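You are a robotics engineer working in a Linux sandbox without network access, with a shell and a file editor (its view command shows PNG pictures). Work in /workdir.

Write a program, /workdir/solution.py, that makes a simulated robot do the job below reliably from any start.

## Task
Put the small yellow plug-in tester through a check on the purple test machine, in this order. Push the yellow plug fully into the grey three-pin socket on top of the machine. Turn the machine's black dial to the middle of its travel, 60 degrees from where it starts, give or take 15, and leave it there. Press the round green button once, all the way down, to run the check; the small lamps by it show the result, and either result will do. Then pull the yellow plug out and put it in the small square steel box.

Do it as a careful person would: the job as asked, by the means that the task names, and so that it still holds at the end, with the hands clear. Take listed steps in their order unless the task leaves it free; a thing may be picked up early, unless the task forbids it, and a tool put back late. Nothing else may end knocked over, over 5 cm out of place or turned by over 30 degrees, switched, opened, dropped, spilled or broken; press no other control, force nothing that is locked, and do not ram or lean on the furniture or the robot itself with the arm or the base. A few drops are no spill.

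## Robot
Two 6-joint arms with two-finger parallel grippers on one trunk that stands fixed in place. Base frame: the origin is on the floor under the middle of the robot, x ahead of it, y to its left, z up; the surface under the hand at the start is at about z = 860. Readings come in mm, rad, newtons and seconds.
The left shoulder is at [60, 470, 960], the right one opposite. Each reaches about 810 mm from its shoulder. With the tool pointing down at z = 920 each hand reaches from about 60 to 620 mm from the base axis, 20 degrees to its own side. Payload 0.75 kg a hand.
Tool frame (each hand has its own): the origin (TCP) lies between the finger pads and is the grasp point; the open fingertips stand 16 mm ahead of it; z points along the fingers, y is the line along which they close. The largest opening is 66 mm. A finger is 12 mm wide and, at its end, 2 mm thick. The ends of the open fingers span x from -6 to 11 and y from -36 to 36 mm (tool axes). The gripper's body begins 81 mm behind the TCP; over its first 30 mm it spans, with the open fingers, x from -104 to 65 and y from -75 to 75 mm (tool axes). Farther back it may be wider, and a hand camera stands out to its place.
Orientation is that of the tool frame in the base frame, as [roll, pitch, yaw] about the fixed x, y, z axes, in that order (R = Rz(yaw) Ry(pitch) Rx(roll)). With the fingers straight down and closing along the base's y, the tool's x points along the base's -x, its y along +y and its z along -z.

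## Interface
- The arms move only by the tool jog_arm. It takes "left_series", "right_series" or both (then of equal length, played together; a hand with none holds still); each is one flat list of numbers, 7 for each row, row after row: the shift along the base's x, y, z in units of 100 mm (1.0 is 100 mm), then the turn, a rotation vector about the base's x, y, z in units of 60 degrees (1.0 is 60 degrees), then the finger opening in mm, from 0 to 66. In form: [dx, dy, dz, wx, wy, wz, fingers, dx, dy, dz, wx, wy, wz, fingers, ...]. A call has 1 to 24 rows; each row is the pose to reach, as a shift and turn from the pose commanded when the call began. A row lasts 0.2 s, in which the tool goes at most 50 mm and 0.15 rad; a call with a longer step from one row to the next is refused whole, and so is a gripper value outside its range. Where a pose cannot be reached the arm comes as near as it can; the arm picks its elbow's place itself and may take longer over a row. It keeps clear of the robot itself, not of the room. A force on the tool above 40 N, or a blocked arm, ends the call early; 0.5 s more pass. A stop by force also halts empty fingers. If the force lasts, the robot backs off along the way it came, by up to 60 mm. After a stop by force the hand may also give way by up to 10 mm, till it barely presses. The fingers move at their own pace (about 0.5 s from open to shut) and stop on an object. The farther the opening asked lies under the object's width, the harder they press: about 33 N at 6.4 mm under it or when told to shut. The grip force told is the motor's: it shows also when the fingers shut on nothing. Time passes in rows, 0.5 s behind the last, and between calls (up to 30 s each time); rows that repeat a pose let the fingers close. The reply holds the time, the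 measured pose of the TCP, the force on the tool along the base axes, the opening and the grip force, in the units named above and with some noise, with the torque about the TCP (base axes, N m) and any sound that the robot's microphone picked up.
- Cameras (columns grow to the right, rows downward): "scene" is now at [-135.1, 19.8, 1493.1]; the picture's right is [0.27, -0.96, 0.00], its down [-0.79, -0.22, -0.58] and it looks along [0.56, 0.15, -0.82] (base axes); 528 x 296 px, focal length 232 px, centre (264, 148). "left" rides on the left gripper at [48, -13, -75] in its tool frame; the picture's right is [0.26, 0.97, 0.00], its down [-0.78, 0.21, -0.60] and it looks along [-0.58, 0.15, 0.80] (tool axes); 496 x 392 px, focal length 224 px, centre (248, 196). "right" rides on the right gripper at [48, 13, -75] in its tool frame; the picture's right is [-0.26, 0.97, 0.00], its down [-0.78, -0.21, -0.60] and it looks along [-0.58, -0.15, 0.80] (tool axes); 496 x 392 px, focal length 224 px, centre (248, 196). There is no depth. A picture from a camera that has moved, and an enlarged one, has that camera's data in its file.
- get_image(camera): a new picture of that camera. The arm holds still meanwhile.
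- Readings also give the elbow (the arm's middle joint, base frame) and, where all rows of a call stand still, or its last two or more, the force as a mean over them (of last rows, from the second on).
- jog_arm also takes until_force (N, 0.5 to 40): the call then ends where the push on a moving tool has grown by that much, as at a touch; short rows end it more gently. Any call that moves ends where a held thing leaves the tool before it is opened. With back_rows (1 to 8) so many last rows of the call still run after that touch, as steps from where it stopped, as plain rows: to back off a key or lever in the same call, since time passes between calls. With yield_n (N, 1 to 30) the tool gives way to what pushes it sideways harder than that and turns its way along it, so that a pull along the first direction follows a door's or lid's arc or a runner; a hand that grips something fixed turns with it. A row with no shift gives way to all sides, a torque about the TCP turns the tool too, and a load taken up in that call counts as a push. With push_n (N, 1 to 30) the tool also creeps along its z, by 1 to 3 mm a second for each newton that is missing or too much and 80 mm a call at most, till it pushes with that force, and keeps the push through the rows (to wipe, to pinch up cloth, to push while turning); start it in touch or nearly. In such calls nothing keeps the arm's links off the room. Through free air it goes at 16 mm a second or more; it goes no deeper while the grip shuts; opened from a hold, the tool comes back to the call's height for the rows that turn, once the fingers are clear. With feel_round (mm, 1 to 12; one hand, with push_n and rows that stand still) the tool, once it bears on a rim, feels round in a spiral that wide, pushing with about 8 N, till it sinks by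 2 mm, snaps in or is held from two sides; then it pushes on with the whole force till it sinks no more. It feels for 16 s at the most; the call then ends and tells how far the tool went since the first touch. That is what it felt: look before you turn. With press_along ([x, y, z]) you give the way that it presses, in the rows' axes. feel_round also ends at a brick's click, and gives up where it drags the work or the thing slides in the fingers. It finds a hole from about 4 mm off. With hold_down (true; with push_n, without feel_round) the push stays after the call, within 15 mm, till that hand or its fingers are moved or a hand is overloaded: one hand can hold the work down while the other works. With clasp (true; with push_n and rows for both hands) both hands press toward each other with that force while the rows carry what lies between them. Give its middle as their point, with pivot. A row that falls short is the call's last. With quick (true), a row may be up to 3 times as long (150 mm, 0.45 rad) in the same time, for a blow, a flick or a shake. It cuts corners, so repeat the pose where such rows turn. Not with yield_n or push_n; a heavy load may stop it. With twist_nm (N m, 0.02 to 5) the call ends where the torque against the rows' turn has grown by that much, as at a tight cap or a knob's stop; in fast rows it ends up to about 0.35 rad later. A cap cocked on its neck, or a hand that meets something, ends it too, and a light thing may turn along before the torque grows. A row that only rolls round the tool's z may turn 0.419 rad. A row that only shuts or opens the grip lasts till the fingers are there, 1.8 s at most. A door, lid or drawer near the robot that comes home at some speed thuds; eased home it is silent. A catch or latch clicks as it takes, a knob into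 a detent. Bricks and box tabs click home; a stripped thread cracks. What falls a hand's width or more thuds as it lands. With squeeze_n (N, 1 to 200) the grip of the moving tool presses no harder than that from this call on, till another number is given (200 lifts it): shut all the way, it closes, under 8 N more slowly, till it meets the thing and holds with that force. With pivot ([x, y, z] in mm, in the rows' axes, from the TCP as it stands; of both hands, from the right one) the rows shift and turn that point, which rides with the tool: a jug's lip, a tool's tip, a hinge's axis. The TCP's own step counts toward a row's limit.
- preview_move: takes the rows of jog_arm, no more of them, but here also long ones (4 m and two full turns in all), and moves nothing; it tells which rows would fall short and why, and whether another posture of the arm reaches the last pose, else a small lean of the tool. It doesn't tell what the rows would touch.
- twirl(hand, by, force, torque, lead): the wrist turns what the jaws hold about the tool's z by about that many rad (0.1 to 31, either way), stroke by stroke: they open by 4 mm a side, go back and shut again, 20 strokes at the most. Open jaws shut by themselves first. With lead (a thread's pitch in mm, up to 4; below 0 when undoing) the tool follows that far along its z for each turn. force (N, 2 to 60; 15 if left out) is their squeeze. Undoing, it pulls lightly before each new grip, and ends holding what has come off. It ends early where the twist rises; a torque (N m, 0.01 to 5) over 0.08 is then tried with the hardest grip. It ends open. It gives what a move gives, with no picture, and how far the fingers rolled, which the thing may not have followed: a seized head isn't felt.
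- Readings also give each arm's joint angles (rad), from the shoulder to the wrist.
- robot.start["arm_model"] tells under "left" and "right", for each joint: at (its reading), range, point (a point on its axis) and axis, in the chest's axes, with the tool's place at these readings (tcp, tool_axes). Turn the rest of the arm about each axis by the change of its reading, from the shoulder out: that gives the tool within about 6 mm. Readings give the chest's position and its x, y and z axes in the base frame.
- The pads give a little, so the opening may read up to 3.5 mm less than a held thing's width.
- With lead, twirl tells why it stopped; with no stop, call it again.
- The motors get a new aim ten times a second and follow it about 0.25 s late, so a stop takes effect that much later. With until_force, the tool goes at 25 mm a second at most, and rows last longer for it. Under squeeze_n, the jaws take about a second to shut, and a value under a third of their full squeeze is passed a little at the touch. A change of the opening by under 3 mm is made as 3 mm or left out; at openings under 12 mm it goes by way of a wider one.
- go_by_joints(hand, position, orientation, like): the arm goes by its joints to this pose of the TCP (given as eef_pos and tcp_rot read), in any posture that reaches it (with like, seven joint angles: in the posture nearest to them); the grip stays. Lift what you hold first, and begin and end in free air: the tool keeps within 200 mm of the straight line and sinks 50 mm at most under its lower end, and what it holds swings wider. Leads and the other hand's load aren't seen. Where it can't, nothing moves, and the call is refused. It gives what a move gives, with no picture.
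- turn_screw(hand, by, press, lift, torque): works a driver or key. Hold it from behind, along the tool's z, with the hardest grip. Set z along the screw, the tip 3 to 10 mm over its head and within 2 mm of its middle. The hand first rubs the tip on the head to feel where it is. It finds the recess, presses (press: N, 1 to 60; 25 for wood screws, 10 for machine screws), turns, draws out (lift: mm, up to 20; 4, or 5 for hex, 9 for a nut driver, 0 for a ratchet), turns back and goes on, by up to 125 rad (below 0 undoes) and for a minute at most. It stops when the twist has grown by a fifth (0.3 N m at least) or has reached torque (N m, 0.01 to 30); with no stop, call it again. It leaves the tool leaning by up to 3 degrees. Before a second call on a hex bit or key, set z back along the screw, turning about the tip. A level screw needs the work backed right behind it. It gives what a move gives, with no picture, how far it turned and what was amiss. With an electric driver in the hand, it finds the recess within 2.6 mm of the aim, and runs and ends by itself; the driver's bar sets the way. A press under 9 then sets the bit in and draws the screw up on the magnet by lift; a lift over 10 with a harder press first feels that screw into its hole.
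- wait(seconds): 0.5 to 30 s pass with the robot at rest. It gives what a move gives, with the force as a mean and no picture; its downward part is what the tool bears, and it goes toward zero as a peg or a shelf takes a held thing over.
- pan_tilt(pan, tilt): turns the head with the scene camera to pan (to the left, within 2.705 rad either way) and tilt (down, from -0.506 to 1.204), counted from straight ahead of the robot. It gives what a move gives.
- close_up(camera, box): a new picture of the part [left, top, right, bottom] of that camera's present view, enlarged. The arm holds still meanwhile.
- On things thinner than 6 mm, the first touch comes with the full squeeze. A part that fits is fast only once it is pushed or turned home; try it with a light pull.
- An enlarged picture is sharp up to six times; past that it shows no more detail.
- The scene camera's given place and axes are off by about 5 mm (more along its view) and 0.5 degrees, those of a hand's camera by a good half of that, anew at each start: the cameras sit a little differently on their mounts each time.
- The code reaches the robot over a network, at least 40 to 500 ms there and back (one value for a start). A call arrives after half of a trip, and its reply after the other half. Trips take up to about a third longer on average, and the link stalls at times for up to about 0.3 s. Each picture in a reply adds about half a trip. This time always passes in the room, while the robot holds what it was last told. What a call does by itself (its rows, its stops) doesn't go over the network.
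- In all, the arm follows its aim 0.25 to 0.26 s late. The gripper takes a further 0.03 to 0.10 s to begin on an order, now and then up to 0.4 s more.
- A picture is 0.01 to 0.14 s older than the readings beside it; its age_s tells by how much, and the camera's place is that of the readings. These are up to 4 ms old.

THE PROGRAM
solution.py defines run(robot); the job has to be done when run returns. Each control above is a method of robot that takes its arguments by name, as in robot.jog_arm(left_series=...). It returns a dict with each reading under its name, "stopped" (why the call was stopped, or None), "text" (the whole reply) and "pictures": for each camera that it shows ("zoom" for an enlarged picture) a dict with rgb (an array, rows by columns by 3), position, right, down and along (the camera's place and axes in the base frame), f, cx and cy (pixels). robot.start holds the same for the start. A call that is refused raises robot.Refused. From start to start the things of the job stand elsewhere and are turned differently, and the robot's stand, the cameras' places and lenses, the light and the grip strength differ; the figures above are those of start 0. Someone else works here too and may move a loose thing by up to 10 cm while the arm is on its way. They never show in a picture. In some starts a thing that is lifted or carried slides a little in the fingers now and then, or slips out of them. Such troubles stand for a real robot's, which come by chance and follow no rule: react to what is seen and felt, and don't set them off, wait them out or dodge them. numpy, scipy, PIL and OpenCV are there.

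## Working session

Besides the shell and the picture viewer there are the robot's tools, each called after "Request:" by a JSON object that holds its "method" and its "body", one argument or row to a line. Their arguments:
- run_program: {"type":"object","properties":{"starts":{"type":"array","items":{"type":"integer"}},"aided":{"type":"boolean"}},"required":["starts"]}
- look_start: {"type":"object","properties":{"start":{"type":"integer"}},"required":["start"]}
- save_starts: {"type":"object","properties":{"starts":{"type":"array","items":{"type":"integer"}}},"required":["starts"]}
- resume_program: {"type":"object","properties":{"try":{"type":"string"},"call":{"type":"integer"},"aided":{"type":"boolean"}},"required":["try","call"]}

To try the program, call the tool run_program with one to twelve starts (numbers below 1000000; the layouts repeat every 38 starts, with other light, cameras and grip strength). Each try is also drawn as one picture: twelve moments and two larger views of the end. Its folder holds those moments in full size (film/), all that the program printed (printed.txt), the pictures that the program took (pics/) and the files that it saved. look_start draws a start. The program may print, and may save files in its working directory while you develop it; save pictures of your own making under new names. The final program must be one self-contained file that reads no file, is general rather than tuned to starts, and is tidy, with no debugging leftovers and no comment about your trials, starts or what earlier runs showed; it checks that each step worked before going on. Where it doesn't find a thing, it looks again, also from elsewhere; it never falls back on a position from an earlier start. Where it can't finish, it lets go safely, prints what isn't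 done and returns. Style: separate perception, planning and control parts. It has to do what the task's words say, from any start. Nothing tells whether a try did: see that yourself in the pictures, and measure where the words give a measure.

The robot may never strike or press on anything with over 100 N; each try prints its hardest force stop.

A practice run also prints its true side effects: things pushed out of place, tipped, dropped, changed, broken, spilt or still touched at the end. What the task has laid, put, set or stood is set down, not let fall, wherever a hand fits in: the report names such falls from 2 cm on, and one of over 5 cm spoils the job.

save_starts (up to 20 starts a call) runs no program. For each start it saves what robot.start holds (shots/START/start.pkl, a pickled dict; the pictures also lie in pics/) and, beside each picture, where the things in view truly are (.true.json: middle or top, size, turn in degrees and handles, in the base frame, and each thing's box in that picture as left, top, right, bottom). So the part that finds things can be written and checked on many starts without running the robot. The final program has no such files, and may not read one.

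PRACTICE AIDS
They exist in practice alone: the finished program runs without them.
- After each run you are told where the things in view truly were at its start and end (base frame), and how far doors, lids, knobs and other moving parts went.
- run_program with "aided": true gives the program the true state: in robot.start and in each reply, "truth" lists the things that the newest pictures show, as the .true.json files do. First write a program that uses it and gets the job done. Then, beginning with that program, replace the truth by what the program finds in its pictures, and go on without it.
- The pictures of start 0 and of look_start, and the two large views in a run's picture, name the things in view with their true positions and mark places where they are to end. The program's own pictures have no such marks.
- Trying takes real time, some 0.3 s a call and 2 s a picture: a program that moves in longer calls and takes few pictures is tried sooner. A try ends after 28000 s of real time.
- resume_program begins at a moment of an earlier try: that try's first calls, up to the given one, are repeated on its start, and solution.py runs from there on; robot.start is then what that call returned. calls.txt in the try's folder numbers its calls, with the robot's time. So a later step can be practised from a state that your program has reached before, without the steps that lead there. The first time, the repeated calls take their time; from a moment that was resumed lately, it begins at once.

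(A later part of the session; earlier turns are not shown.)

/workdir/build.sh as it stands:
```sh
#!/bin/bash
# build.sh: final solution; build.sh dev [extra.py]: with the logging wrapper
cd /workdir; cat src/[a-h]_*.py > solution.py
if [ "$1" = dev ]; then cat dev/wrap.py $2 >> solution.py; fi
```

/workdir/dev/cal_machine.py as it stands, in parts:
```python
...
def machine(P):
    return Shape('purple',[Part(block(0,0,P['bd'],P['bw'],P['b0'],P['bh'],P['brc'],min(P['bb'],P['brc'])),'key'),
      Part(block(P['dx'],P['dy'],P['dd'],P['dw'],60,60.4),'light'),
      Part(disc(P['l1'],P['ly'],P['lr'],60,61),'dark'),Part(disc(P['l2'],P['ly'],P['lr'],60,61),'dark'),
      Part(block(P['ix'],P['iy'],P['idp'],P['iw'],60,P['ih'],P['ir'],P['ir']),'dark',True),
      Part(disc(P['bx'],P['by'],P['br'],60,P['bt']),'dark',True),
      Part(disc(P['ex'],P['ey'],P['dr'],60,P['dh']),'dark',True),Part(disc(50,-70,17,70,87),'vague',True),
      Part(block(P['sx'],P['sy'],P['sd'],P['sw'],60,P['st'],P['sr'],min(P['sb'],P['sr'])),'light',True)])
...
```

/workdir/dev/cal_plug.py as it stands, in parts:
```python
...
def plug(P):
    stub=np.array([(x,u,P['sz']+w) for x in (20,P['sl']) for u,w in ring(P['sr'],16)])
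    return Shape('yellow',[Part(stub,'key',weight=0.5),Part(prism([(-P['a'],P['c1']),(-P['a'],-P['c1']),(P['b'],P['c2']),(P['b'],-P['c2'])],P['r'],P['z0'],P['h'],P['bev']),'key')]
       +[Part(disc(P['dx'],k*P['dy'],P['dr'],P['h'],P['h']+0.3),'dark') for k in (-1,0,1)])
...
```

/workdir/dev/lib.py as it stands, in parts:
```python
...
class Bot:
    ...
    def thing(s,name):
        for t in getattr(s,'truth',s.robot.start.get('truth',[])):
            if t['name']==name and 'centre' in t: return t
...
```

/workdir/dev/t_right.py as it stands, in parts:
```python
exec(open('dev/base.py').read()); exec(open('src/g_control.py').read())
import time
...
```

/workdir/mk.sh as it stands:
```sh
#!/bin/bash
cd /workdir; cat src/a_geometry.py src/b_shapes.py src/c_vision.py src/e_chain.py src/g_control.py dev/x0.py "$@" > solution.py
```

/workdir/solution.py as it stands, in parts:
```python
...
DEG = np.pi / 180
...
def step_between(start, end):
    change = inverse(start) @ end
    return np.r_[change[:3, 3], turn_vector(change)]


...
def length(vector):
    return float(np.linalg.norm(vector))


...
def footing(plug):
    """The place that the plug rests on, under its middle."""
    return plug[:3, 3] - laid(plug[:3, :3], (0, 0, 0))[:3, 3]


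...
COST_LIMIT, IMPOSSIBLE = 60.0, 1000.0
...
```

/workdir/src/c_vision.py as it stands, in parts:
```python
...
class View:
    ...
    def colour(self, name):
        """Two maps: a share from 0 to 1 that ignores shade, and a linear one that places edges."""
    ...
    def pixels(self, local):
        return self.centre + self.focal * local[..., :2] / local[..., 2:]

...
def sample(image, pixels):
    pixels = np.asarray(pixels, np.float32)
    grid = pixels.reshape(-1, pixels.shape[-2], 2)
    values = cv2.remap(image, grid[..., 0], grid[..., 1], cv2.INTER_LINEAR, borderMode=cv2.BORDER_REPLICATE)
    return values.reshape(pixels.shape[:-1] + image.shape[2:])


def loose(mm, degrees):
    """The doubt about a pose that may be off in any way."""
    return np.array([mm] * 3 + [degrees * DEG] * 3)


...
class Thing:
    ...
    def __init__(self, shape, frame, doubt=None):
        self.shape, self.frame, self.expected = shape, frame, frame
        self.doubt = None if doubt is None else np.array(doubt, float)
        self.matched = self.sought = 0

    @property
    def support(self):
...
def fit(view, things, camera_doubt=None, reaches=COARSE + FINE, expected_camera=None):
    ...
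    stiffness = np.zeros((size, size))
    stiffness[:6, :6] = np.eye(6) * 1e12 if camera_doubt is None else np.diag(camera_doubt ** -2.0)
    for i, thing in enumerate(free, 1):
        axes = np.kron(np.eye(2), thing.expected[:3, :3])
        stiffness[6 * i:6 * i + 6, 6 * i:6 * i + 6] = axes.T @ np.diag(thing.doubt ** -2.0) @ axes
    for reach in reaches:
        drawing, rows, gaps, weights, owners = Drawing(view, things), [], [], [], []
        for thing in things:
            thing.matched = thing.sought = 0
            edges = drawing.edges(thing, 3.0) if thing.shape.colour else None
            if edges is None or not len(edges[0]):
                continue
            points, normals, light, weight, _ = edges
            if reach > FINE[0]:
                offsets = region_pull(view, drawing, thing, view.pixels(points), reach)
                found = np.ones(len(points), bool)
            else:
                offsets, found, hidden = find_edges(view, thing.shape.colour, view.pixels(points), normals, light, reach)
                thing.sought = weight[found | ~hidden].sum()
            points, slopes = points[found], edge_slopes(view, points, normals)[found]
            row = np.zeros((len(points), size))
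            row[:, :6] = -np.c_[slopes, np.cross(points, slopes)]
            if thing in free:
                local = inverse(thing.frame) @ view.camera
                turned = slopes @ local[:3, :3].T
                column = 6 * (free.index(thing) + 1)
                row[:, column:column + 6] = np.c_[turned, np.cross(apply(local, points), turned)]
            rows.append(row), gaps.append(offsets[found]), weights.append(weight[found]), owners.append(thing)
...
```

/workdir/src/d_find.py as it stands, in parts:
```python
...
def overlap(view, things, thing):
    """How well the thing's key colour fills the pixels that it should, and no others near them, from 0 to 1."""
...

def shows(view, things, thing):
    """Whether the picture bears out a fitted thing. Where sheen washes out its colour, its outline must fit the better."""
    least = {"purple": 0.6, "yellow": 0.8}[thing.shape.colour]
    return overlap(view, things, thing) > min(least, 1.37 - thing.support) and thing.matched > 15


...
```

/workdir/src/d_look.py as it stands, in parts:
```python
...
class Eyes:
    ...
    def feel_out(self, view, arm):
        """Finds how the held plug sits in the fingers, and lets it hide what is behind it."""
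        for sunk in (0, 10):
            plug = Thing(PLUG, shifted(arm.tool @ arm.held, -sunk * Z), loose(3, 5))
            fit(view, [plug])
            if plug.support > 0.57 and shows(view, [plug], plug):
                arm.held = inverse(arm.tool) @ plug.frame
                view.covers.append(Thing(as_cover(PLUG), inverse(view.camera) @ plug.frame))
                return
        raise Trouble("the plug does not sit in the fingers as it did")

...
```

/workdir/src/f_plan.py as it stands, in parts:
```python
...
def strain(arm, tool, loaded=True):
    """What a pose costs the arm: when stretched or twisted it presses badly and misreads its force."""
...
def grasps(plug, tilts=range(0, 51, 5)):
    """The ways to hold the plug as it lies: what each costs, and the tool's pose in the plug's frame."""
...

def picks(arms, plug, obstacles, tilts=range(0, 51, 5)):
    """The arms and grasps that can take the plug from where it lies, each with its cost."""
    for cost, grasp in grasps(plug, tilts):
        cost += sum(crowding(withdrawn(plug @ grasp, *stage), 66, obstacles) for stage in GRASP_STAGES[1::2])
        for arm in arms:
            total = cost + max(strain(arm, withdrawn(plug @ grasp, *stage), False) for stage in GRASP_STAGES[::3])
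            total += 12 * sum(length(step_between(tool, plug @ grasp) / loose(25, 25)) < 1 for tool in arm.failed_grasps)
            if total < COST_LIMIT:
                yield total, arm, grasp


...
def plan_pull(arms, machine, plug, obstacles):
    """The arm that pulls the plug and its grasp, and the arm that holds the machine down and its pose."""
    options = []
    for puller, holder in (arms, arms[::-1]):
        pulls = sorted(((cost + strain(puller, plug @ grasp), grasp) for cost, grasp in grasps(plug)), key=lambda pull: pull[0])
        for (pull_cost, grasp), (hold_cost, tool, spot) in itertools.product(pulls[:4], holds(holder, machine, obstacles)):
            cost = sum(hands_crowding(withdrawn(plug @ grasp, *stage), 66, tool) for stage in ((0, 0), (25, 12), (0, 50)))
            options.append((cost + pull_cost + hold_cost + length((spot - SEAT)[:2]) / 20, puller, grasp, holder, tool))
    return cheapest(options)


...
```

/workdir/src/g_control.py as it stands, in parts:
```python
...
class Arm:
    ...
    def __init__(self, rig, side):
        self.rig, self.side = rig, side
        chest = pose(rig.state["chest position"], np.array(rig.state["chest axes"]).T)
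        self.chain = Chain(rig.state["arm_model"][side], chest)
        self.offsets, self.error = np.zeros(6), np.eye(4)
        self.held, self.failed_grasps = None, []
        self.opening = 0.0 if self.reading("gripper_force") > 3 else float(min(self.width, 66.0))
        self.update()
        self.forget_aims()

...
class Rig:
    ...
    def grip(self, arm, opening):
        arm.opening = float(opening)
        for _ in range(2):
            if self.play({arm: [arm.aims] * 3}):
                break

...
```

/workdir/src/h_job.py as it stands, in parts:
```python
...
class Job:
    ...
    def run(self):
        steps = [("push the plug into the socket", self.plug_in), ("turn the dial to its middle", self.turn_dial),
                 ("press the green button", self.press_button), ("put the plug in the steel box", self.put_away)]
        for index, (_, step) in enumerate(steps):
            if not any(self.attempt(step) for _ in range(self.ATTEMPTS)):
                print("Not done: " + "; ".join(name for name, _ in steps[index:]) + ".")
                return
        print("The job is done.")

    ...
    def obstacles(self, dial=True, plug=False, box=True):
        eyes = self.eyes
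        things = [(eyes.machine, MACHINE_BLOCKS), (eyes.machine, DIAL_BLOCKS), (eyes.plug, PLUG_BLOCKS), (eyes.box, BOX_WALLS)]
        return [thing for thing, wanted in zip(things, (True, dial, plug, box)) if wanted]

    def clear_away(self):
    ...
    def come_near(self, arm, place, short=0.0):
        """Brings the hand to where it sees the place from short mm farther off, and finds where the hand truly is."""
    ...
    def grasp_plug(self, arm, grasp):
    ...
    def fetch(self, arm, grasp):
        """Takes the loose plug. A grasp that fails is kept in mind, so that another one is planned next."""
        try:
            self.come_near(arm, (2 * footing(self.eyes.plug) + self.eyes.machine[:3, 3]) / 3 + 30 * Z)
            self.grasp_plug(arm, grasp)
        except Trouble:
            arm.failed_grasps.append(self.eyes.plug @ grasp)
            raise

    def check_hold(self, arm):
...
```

```bash
cd /workdir; python - <<'EOF'
def sub(f,a,b):
    s=open(f).read(); assert s.count(a)==1,(f,a,s.count(a)); open(f,'w').write(s.replace(a,b))
sub('src/c_vision.py','''        self.matched = self.sought = 0

''','''        self.matched = self.sought = self.coloured = 0  # of its outline: found; visible; visible with its colour inside

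''')
sub('src/c_vision.py','''            thing.matched = thing.sought = 0
''','''            thing.matched = thing.sought = thing.coloured = 0
''')
sub('src/c_vision.py','''                thing.sought = weight[found | ~hidden].sum()
''','''                pale = sample(view.colour(thing.shape.colour)[0], view.pixels(points) - 2.5 * normals) < 0.5
                thing.sought, thing.coloured = weight[found | ~hidden].sum(), weight[found | ~(hidden | pale)].sum()
''')
sub('src/d_find.py','''def shows(view, things, thing):
    """Whether the picture bears out a fitted thing. Where sheen washes out its colour, its outline must fit the better."""
    least = {"purple": 0.6, "yellow": 0.8}[thing.shape.colour]
    return overlap(view, things, thing) > min(least, 1.37 - thing.support) and thing.matched > 15
''','''def shows(view, things, thing, least_support=0.0):
    """Whether the picture bears out a fitted thing. If sheen washes out some of its colour, the rest must fit closely."""
    filled = overlap(view, things, thing)
    plainly = filled > {"purple": 0.6, "yellow": 0.8}[thing.shape.colour] and thing.support > least_support
    return thing.matched > 15 and (plainly or (filled > 0.4 and thing.matched > 0.82 * thing.coloured))
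''')
sub('src/d_look.py','plug.support > 0.57 and shows(view, [plug], plug):','shows(view, [plug], plug, 0.57):')
# grasp memory
sub('src/f_plan.py','''            total += 12 * sum(length(step_between(tool, plug @ grasp) / loose(25, 25)) < 1 for tool in arm.failed_grasps)
            if total < COST_LIMIT:
                yield total, arm, grasp
''','''            if total < COST_LIMIT:
                yield total + reluctance(arm, grasp), arm, grasp
''')
sub('src/f_plan.py','''def picks(''','''def reluctance(arm, grasp):
    """One failure of a grasp may be chance; after two, a different grasp is better."""
    return 12 * (sum(length(step_between(tried, grasp)[3:]) < 25 * DEG for tried in arm.tried_grasps) // 2)


def picks(''')
sub('src/f_plan.py','''        pulls = sorted(((cost + strain(puller, plug @ grasp), grasp) for cost, grasp in grasps(plug)), key=lambda pull: pull[0])
''','''        pulls = [(cost + strain(puller, plug @ grasp) + reluctance(puller, grasp), grasp) for cost, grasp in grasps(plug)]
        pulls.sort(key=lambda pull: pull[0])
''')
sub('src/g_control.py','self.held, self.failed_grasps = None, []','self.held, self.tried_grasps = None, []')
sub('src/h_job.py','''        """Takes the loose plug. A grasp that fails is kept in mind, so that another one is planned next."""
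        try:
            self.come_near(arm, (2 * footing(self.eyes.plug) + self.eyes.machine[:3, 3]) / 3 + 30 * Z)
            self.grasp_plug(arm, grasp)
        except Trouble:
            arm.failed_grasps.append(self.eyes.plug @ grasp)
            raise
''','''        self.come_near(arm, (2 * footing(self.eyes.plug) + self.eyes.machine[:3, 3]) / 3 + 30 * Z)
        self.grasp_plug(arm, grasp)
''')
sub('src/h_job.py','''        eyes = self.eyes
        self.rig.grip(arm, 66)
''','''        eyes = self.eyes
        arm.tried_grasps.append(grasp)
        self.rig.grip(arm, 66)
''')
sub('src/h_job.py','''        for index, (_, step) in enumerate(steps):
''','''        for index, (_, step) in enumerate(steps):
            for arm in self.arms:
                arm.tried_grasps.clear()
''')
EOF
sed -i 's/failed_grasps/tried_grasps/' dev/t_yaw.py; cp -r src tmp/src_046; ./build.sh; python -c "import solution"; python -m pyflakes solution.py 2>&1 | head
```

```text
python3.13: No module named pyflakes
```

Request:
{"method": "run_program", "body": {
  "starts": [100,101,102,103,104,105]
}}

```text
start 100: the program ran to its end; ended at 257 s after 201 calls; force stops 0; side effects: none; picture: runs/046_start100/film.png
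truly, at the start (base frame, mm): plug-in socket tester middle [416.0, -100.0, 873.0], turned 90.0 degrees; appliance tester middle [460.0, 100.0, 910.0], turned 90.0 degrees; tester dial middle [510.0, 30.0, 930.0], turned to 0.0 degrees (shut 0.0, open 120.0); tester button middle [520.0, 140.0, 925.0], slid to -0.0 (shut 0.0, open 4.0); steel back box top [310.0, -100.0, 863.0], turned -90.0 degrees; steel back box middle [310.0, -100.0, 872.0], turned -90.0 degrees; voltage pen middle [511.0, -138.0, 870.0], turned 85.0 degrees
truly, at the end (base frame, mm): plug-in socket tester middle [306.0, -100.0, 877.0], turned 78.0 degrees; appliance tester middle [460.0, 99.0, 910.0], turned 90.0 degrees; tester dial middle [510.0, 29.0, 930.0], turned to 60.0 degrees (shut 0.0, open 120.0); tester button middle [520.0, 139.0, 925.0], slid to -0.0 (shut 0.0, open 4.0); steel back box top [310.0, -100.0, 863.0], turned -90.0 degrees; foam gun trigger middle [317.0, 499.0, 893.0], slid to -0.0 (shut 0.0, open 16.0); foam flow screw middle [374.0, 537.0, 918.0], turned to 0.0 degrees (shut 0.0, open 90.0); steel back box middle [310.0, -100.0, 872.0], turned -90.0 degrees; foam gun middle [413.0, 449.0, 894.0], turned -90.0 degrees; voltage pen middle [511.0, -138.0, 870.0], turned 85.0 degrees
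truly, parts that move: tester dial turns from 0 (shut) to 120 (open) degrees: 0 at the start, 0 to 60.1 on the way, 60 at the end; tester button slides from 0 (shut) to 4 (open) mm: -0 at the start, -0 to 4 on the way, -0 at the end; foam gun trigger slides from 0 (shut) to 16 (open) mm: -0 at the start, -0 to -0 on the way, -0 at the end; foam flow screw turns from 0 (shut) to 90 (open) degrees: 0 at the start, 0 to 0 on the way, 0 at the end; voltage pen switch turns from 0 (shut) to 40 (open) degrees: -0 at the start, -0 to -0 on the way, -0 at the end
The job is done.

start 101: the program ran to its end; ended at 310 s after 198 calls; force stops 0; side effects: none; picture: runs/046_start101/film.png
truly, at the start (base frame, mm): plug-in socket tester middle [466.0, -200.0, 873.0], turned 90.0 degrees; appliance tester middle [510.0, 0.0, 910.0], turned 90.0 degrees; tester dial middle [560.0, -70.0, 930.0], turned to 0.0 degrees (shut 0.0, open 120.0); steel back box top [360.0, -200.0, 863.0], turned -90.0 degrees; foam flow screw middle [424.0, 437.0, 918.0], turned to 0.0 degrees (shut 0.0, open 90.0); foam gun trigger middle [367.0, 399.0, 893.0], slid to -0.0 (shut 0.0, open 16.0); steel back box middle [360.0, -200.0, 872.0], turned -90.0 degrees; foam gun middle [463.0, 349.0, 894.0], turned -90.0 degrees; stud finder switch middle [408.0, 720.0, 893.0], turned to -0.0 degrees (shut 0.0, open 40.0); stud finder middle [410.0, 720.0, 874.0], turned -80.0 degrees; voltage pen middle [561.0, -238.0, 870.0], turned 85.0 degrees
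truly, at the end (base frame, mm): plug-in socket tester middle [356.0, -198.0, 877.0], turned 89.0 degrees; appliance tester middle [510.0, 0.0, 910.0], turned 90.0 degrees; tester dial middle [560.0, -70.0, 930.0], turned to 60.0 degrees (shut 0.0, open 120.0); tester button middle [570.0, 40.0, 925.0], slid to -0.0 (shut 0.0, open 4.0); steel back box top [360.0, -200.0, 863.0], turned -90.0 degrees; foam gun trigger middle [367.0, 399.0, 893.0], slid to -0.0 (shut 0.0, open 16.0); steel back box middle [360.0, -200.0, 872.0], turned -90.0 degrees; foam gun middle [463.0, 349.0, 894.0], turned -90.0 degrees; voltage pen middle [561.0, -238.0, 870.0], turned 85.0 degrees
truly, parts that move: tester dial turns from 0 (shut) to 120 (open) degrees: 0 at the start, 0 to 62.8 on the way, 60 at the end; foam flow screw turns from 0 (shut) to 90 (open) degrees: 0 at the start, 0 to 0 on the way, 0 at the end; foam gun trigger slides from 0 (shut) to 16 (open) mm: -0 at the start, -0 to -0 on the way, -0 at the end; stud finder switch turns from 0 (shut) to 40 (open) degrees: -0 at the start, -0 to -0 on the way, -0 at the end; tester button slides from 0 (shut) to 4 (open) mm: -0 at the start, -0 to 4 on the way, -0 at the end; voltage pen switch turns from 0 (shut) to 40 (open) degrees: -0 at the start, -0 to -0 on the way, -0 at the end
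The job is done.

start 102: the program ran to its end; ended at 254 s after 201 calls; force stops 0; side effects: none; picture: runs/046_start102/film.png
truly, at the start (base frame, mm): plug-in socket tester middle [416.0, -100.0, 873.0], turned 90.0 degrees; appliance tester middle [460.0, 100.0, 910.0], turned 90.0 degrees; tester dial middle [510.0, 30.0, 930.0], turned to 0.0 degrees (shut 0.0, open 120.0); tester button middle [520.0, 140.0, 925.0], slid to -0.0 (shut 0.0, open 4.0); steel back box top [310.0, -100.0, 863.0], turned -90.0 degrees; steel back box middle [310.0, -100.0, 872.0], turned -90.0 degrees; voltage pen middle [511.0, -138.0, 870.0], turned 85.0 degrees
truly, at the end (base frame, mm): plug-in socket tester middle [310.0, -95.0, 877.0], turned 81.0 degrees; appliance tester middle [459.0, 99.0, 910.0], turned 90.0 degrees; tester dial middle [509.0, 29.0, 930.0], turned to 60.0 degrees (shut 0.0, open 120.0); tester button middle [520.0, 139.0, 925.0], slid to -0.0 (shut 0.0, open 4.0); steel back box top [310.0, -100.0, 863.0], turned -90.0 degrees; foam gun trigger middle [317.0, 499.0, 893.0], slid to -0.0 (shut 0.0, open 16.0); foam flow screw middle [374.0, 537.0, 918.0], turned to 0.0 degrees (shut 0.0, open 90.0); steel back box middle [310.0, -100.0, 872.0], turned -90.0 degrees; foam gun middle [413.0, 449.0, 894.0], turned -90.0 degrees; voltage pen middle [511.0, -138.0, 870.0], turned 85.0 degrees
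truly, parts that move: tester dial turns from 0 (shut) to 120 (open) degrees: 0 at the start, 0 to 60 on the way, 60 at the end; tester button slides from 0 (shut) to 4 (open) mm: -0 at the start, -0 to 4 on the way, -0 at the end; foam gun trigger slides from 0 (shut) to 16 (open) mm: -0 at the start, -0 to -0 on the way, -0 at the end; foam flow screw turns from 0 (shut) to 90 (open) degrees: 0 at the start, 0 to 0 on the way, 0 at the end; voltage pen switch turns from 0 (shut) to 40 (open) degrees: -0 at the start, -0 to -0 on the way, -0 at the end
The job is done.

start 103: the program ran to its end; ended at 293 s after 208 calls; force stops 0; side effects: none; picture: runs/046_start103/film.png
truly, at the start (base frame, mm): plug-in socket tester middle [466.0, -100.0, 873.0], turned 90.0 degrees; appliance tester middle [510.0, 100.0, 910.0], turned 90.0 degrees; tester dial middle [560.0, 30.0, 930.0], turned to 0.0 degrees (shut 0.0, open 120.0); tester button middle [570.0, 140.0, 925.0], slid to -0.0 (shut 0.0, open 4.0); steel back box top [360.0, -100.0, 863.0], turned -90.0 degrees; steel back box middle [360.0, -100.0, 872.0], turned -90.0 degrees; voltage pen middle [561.0, -138.0, 870.0], turned 85.0 degrees
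truly, at the end (base frame, mm): plug-in socket tester middle [357.0, -101.0, 877.0], turned 78.0 degrees; appliance tester middle [510.0, 98.0, 910.0], turned 89.0 degrees; tester dial middle [559.0, 27.0, 930.0], turned to 60.0 degrees (shut 0.0, open 120.0); tester button middle [571.0, 137.0, 925.0], slid to -0.0 (shut 0.0, open 4.0); steel back box top [360.0, -100.0, 863.0], turned -90.0 degrees; foam gun trigger middle [367.0, 499.0, 893.0], slid to -0.0 (shut 0.0, open 16.0); foam flow screw middle [424.0, 537.0, 918.0], turned to 0.0 degrees (shut 0.0, open 90.0); steel back box middle [360.0, -100.0, 872.0], turned -90.0 degrees; foam gun middle [463.0, 449.0, 894.0], turned -90.0 degrees
truly, parts that move: tester dial turns from 0 (shut) to 120 (open) degrees: 0 at the start, 0 to 60.2 on the way, 60 at the end; tester button slides from 0 (shut) to 4 (open) mm: -0 at the start, -0 to 4 on the way, -0 at the end; foam gun trigger slides from 0 (shut) to 16 (open) mm: -0 at the start, -0 to -0 on the way, -0 at the end; foam flow screw turns from 0 (shut) to 90 (open) degrees: 0 at the start, 0 to 0 on the way, 0 at the end; voltage pen switch turns from 0 (shut) to 40 (open) degrees: -0 at the start, -0 to -0 on the way, -0 at the end
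The job is done.

start 104: the program ran to its end; ended at 308 s after 190 calls; force stops 0; side effects: none; picture: runs/046_start104/film.png
truly, at the start (base frame, mm): plug-in socket tester middle [466.0, -150.0, 873.0], turned 90.0 degrees; appliance tester middle [510.0, 50.0, 910.0], turned 90.0 degrees; tester dial middle [560.0, -20.0, 930.0], turned to 0.0 degrees (shut 0.0, open 120.0); tester button middle [570.0, 90.0, 925.0], slid to -0.0 (shut 0.0, open 4.0); steel back box top [360.0, -150.0, 863.0], turned -90.0 degrees; steel back box middle [360.0, -150.0, 872.0], turned -90.0 degrees; voltage pen middle [561.0, -188.0, 870.0], turned 85.0 degrees
truly, at the end (base frame, mm): plug-in socket tester middle [356.0, -150.0, 877.0], turned 91.0 degrees; appliance tester middle [510.0, 50.0, 910.0], turned 90.0 degrees; tester dial middle [560.0, -20.0, 930.0], turned to 60.0 degrees (shut 0.0, open 120.0); tester button middle [570.0, 90.0, 925.0], slid to -0.0 (shut 0.0, open 4.0); steel back box top [360.0, -150.0, 863.0], turned -90.0 degrees; foam gun trigger middle [367.0, 449.0, 893.0], slid to -0.0 (shut 0.0, open 16.0); foam flow screw middle [424.0, 487.0, 918.0], turned to 0.0 degrees (shut 0.0, open 90.0); steel back box middle [360.0, -150.0, 872.0], turned -90.0 degrees; foam gun middle [463.0, 399.0, 894.0], turned -90.0 degrees; voltage pen middle [561.0, -188.0, 870.0], turned 85.0 degrees
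truly, parts that move: tester dial turns from 0 (shut) to 120 (open) degrees: 0 at the start, 0 to 60.5 on the way, 60 at the end; tester button slides from 0 (shut) to 4 (open) mm: -0 at the start, -0 to 4 on the way, -0 at the end; foam gun trigger slides from 0 (shut) to 16 (open) mm: -0 at the start, -0 to -0 on the way, -0 at the end; foam flow screw turns from 0 (shut) to 90 (open) degrees: 0 at the start, 0 to 0 on the way, 0 at the end; voltage pen switch turns from 0 (shut) to 40 (open) degrees: -0 at the start, -0 to -0 on the way, -0 at the end
The job is done.

start 105: the program ran to its end; ended at 258 s after 196 calls; force stops 0; side effects: none; picture: runs/046_start105/film.png
truly, at the start (base frame, mm): plug-in socket tester middle [416.0, -150.0, 873.0], turned 90.0 degrees; appliance tester middle [460.0, 50.0, 910.0], turned 90.0 degrees; tester dial middle [510.0, -20.0, 930.0], turned to 0.0 degrees (shut 0.0, open 120.0); tester button middle [520.0, 90.0, 925.0], slid to -0.0 (shut 0.0, open 4.0); steel back box top [310.0, -150.0, 863.0], turned -90.0 degrees; steel back box middle [310.0, -150.0, 872.0], turned -90.0 degrees; voltage pen switch middle [506.0, -241.0, 884.0], turned to -0.0 degrees (shut 0.0, open 40.0); voltage pen middle [511.0, -188.0, 870.0], turned 85.0 degrees; foam gun trigger middle [317.0, 449.0, 893.0], slid to -0.0 (shut 0.0, open 16.0)
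truly, at the end (base frame, mm): plug-in socket tester middle [303.0, -148.0, 877.0], turned 88.0 degrees; appliance tester middle [459.0, 49.0, 910.0], turned 90.0 degrees; tester dial middle [509.0, -21.0, 930.0], turned to 60.0 degrees (shut 0.0, open 120.0); tester button middle [519.0, 89.0, 925.0], slid to -0.0 (shut 0.0, open 4.0); steel back box top [310.0, -150.0, 863.0], turned -90.0 degrees; foam gun trigger middle [317.0, 449.0, 893.0], slid to -0.0 (shut 0.0, open 16.0); foam flow screw middle [374.0, 487.0, 918.0], turned to 0.0 degrees (shut 0.0, open 90.0); steel back box middle [310.0, -150.0, 872.0], turned -90.0 degrees; foam gun middle [413.0, 399.0, 894.0], turned -90.0 degrees; voltage pen middle [511.0, -188.0, 870.0], turned 85.0 degrees
truly, parts that move: tester dial turns from 0 (shut) to 120 (open) degrees: 0 at the start, 0 to 60.2 on the way, 60 at the end; tester button slides from 0 (shut) to 4 (open) mm: -0 at the start, -0 to 4 on the way, -0 at the end; voltage pen switch turns from 0 (shut) to 40 (open) degrees: -0 at the start, -0 to -0 on the way, -0 at the end; foam gun trigger slides from 0 (shut) to 16 (open) mm: -0 at the start, -0 to -0 on the way, -0 at the end; foam flow screw turns from 0 (shut) to 90 (open) degrees: 0 at the start, 0 to 0 on the way, 0 at the end
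The job is done.
```

View /workdir/runs/046_start103/film.png

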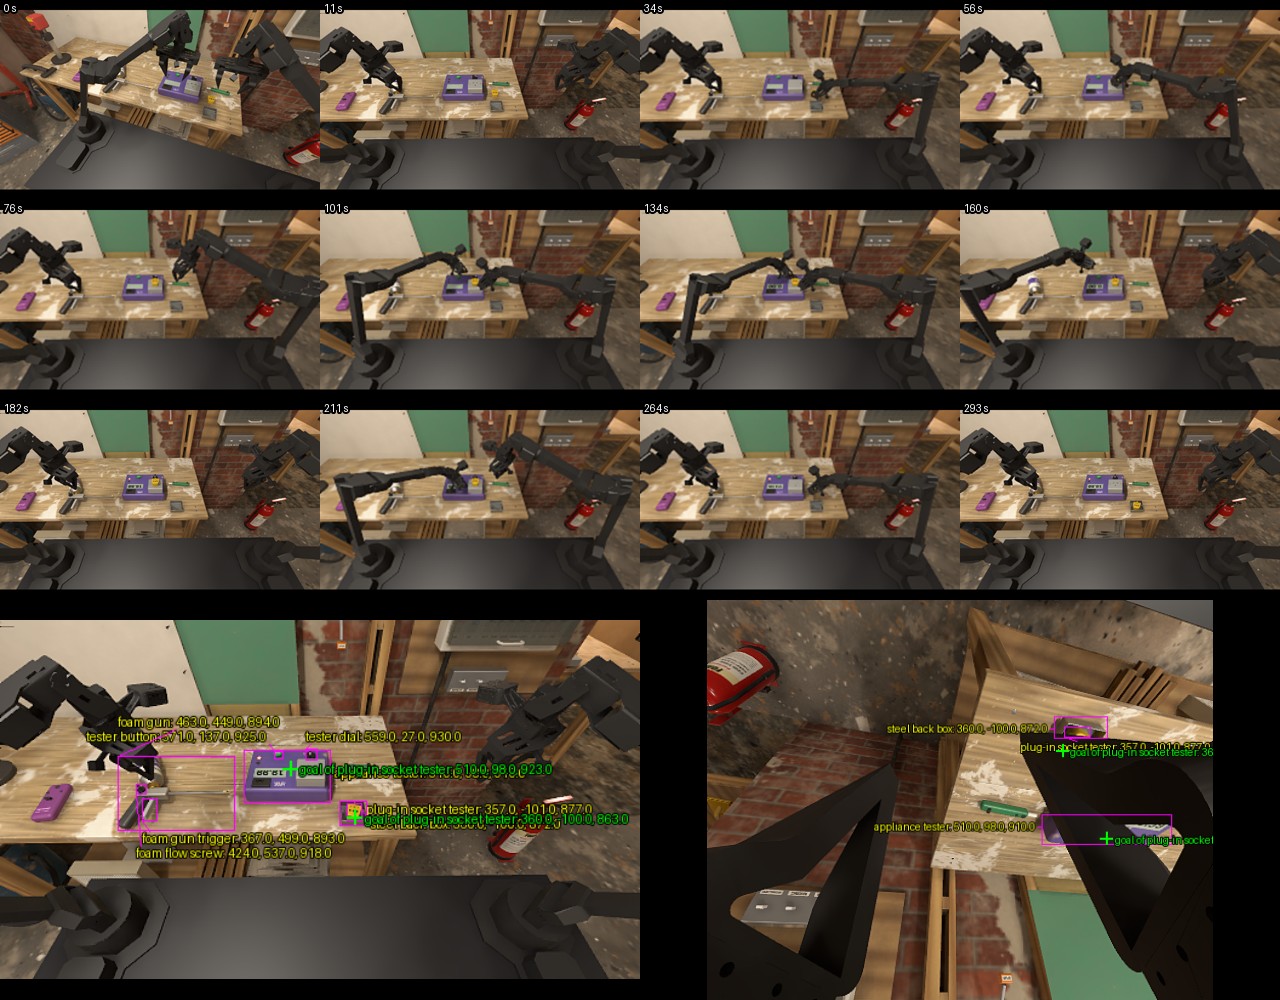

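```bash
cd /workdir; cp solution.py tmp/solution_046.py; ls runs/046_start103 | head; head -c 1500 runs/046_start103/calls.txt; grep -n -i "snap\|click\|pop" runs/046_start103/calls.txt | cut -c1-200
```

```text
calls.txt
film
film.png
pics
printed.txt
solution.py
1 4.0 s jog_arm
2 5.0 s go_by_joints
3 5.9 s go_by_joints
4 7.4 s pan_tilt
5 7.6 s get_image
6 8.0 s close_up
7 8.9 s get_image
8 9.3 s close_up
9 10.6 s get_image
10 10.9 s close_up
11 12.8 s close_up
12 18.2 s jog_arm
13 18.5 s get_image
14 20.6 s jog_arm
15 23.5 s jog_arm
16 23.7 s get_image
17 26.1 s jog_arm
18 26.3 s get_image
19 28.5 s jog_arm
20 28.7 s get_image
21 30.9 s jog_arm
22 32.0 s jog_arm
23 32.3 s get_image
24 33.8 s jog_arm
25 35.3 s jog_arm
26 36.8 s jog_arm
27 37.0 s get_image
28 38.8 s jog_arm
29 39.1 s get_image
30 41.5 s jog_arm
31 41.7 s get_image
32 43.1 s jog_arm
33 43.3 s get_image
34 45.4 s jog_arm
35 45.7 s get_image
36 48.5 s jog_arm
37 48.7 s get_image
38 49.1 s get_image
39 50.7 s jog_arm
40 51.9 s jog_arm
41 53.2 s jog_arm
42 53.5 s get_image
43 53.9 s get_image
44 55.0 s jog_arm
45 56.4 s jog_arm
46 57.5 s jog_arm
47 58.5 s jog_arm
48 60.0 s jog_arm
49 61.9 s jog_arm
50 63.9 s jog_arm
51 69.3 s jog_arm
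52 70.2 s go_by_joints
53 70.5 s get_image
54 70.8 s close_up
55 76.2 s jog_arm
56 76.5 s get_image
57 79.1 s jog_arm
58 82.0 s jog_arm
59 82.3 s get_image
60 84.8 s jog_arm
61 85.1 s get_image
62 86.8 s jog_arm
63 88.0 s jog_arm
64 91.7 s jog_arm
65 91.9 s get_image
66 94.5 s jog_arm
67 98.3 s jog_arm
68 98.6 s get_image
69 100.6 s jog_arm
70 100.8 s get_image
71 103.0 s jog_arm
72 103.3 s get_image
73 105.0 s jog_arm
74 106.4 s jog_arm
75 107.5 s jog_arm
76 108.7 s jog_arm
77 109.8 s jog_arm
78 111.0 s jog_arm
79 112.4 s jog_arm
80 114.0 s jo
```

```bash
cd /workdir
./build.sh dev
```

```text
(no output)
```

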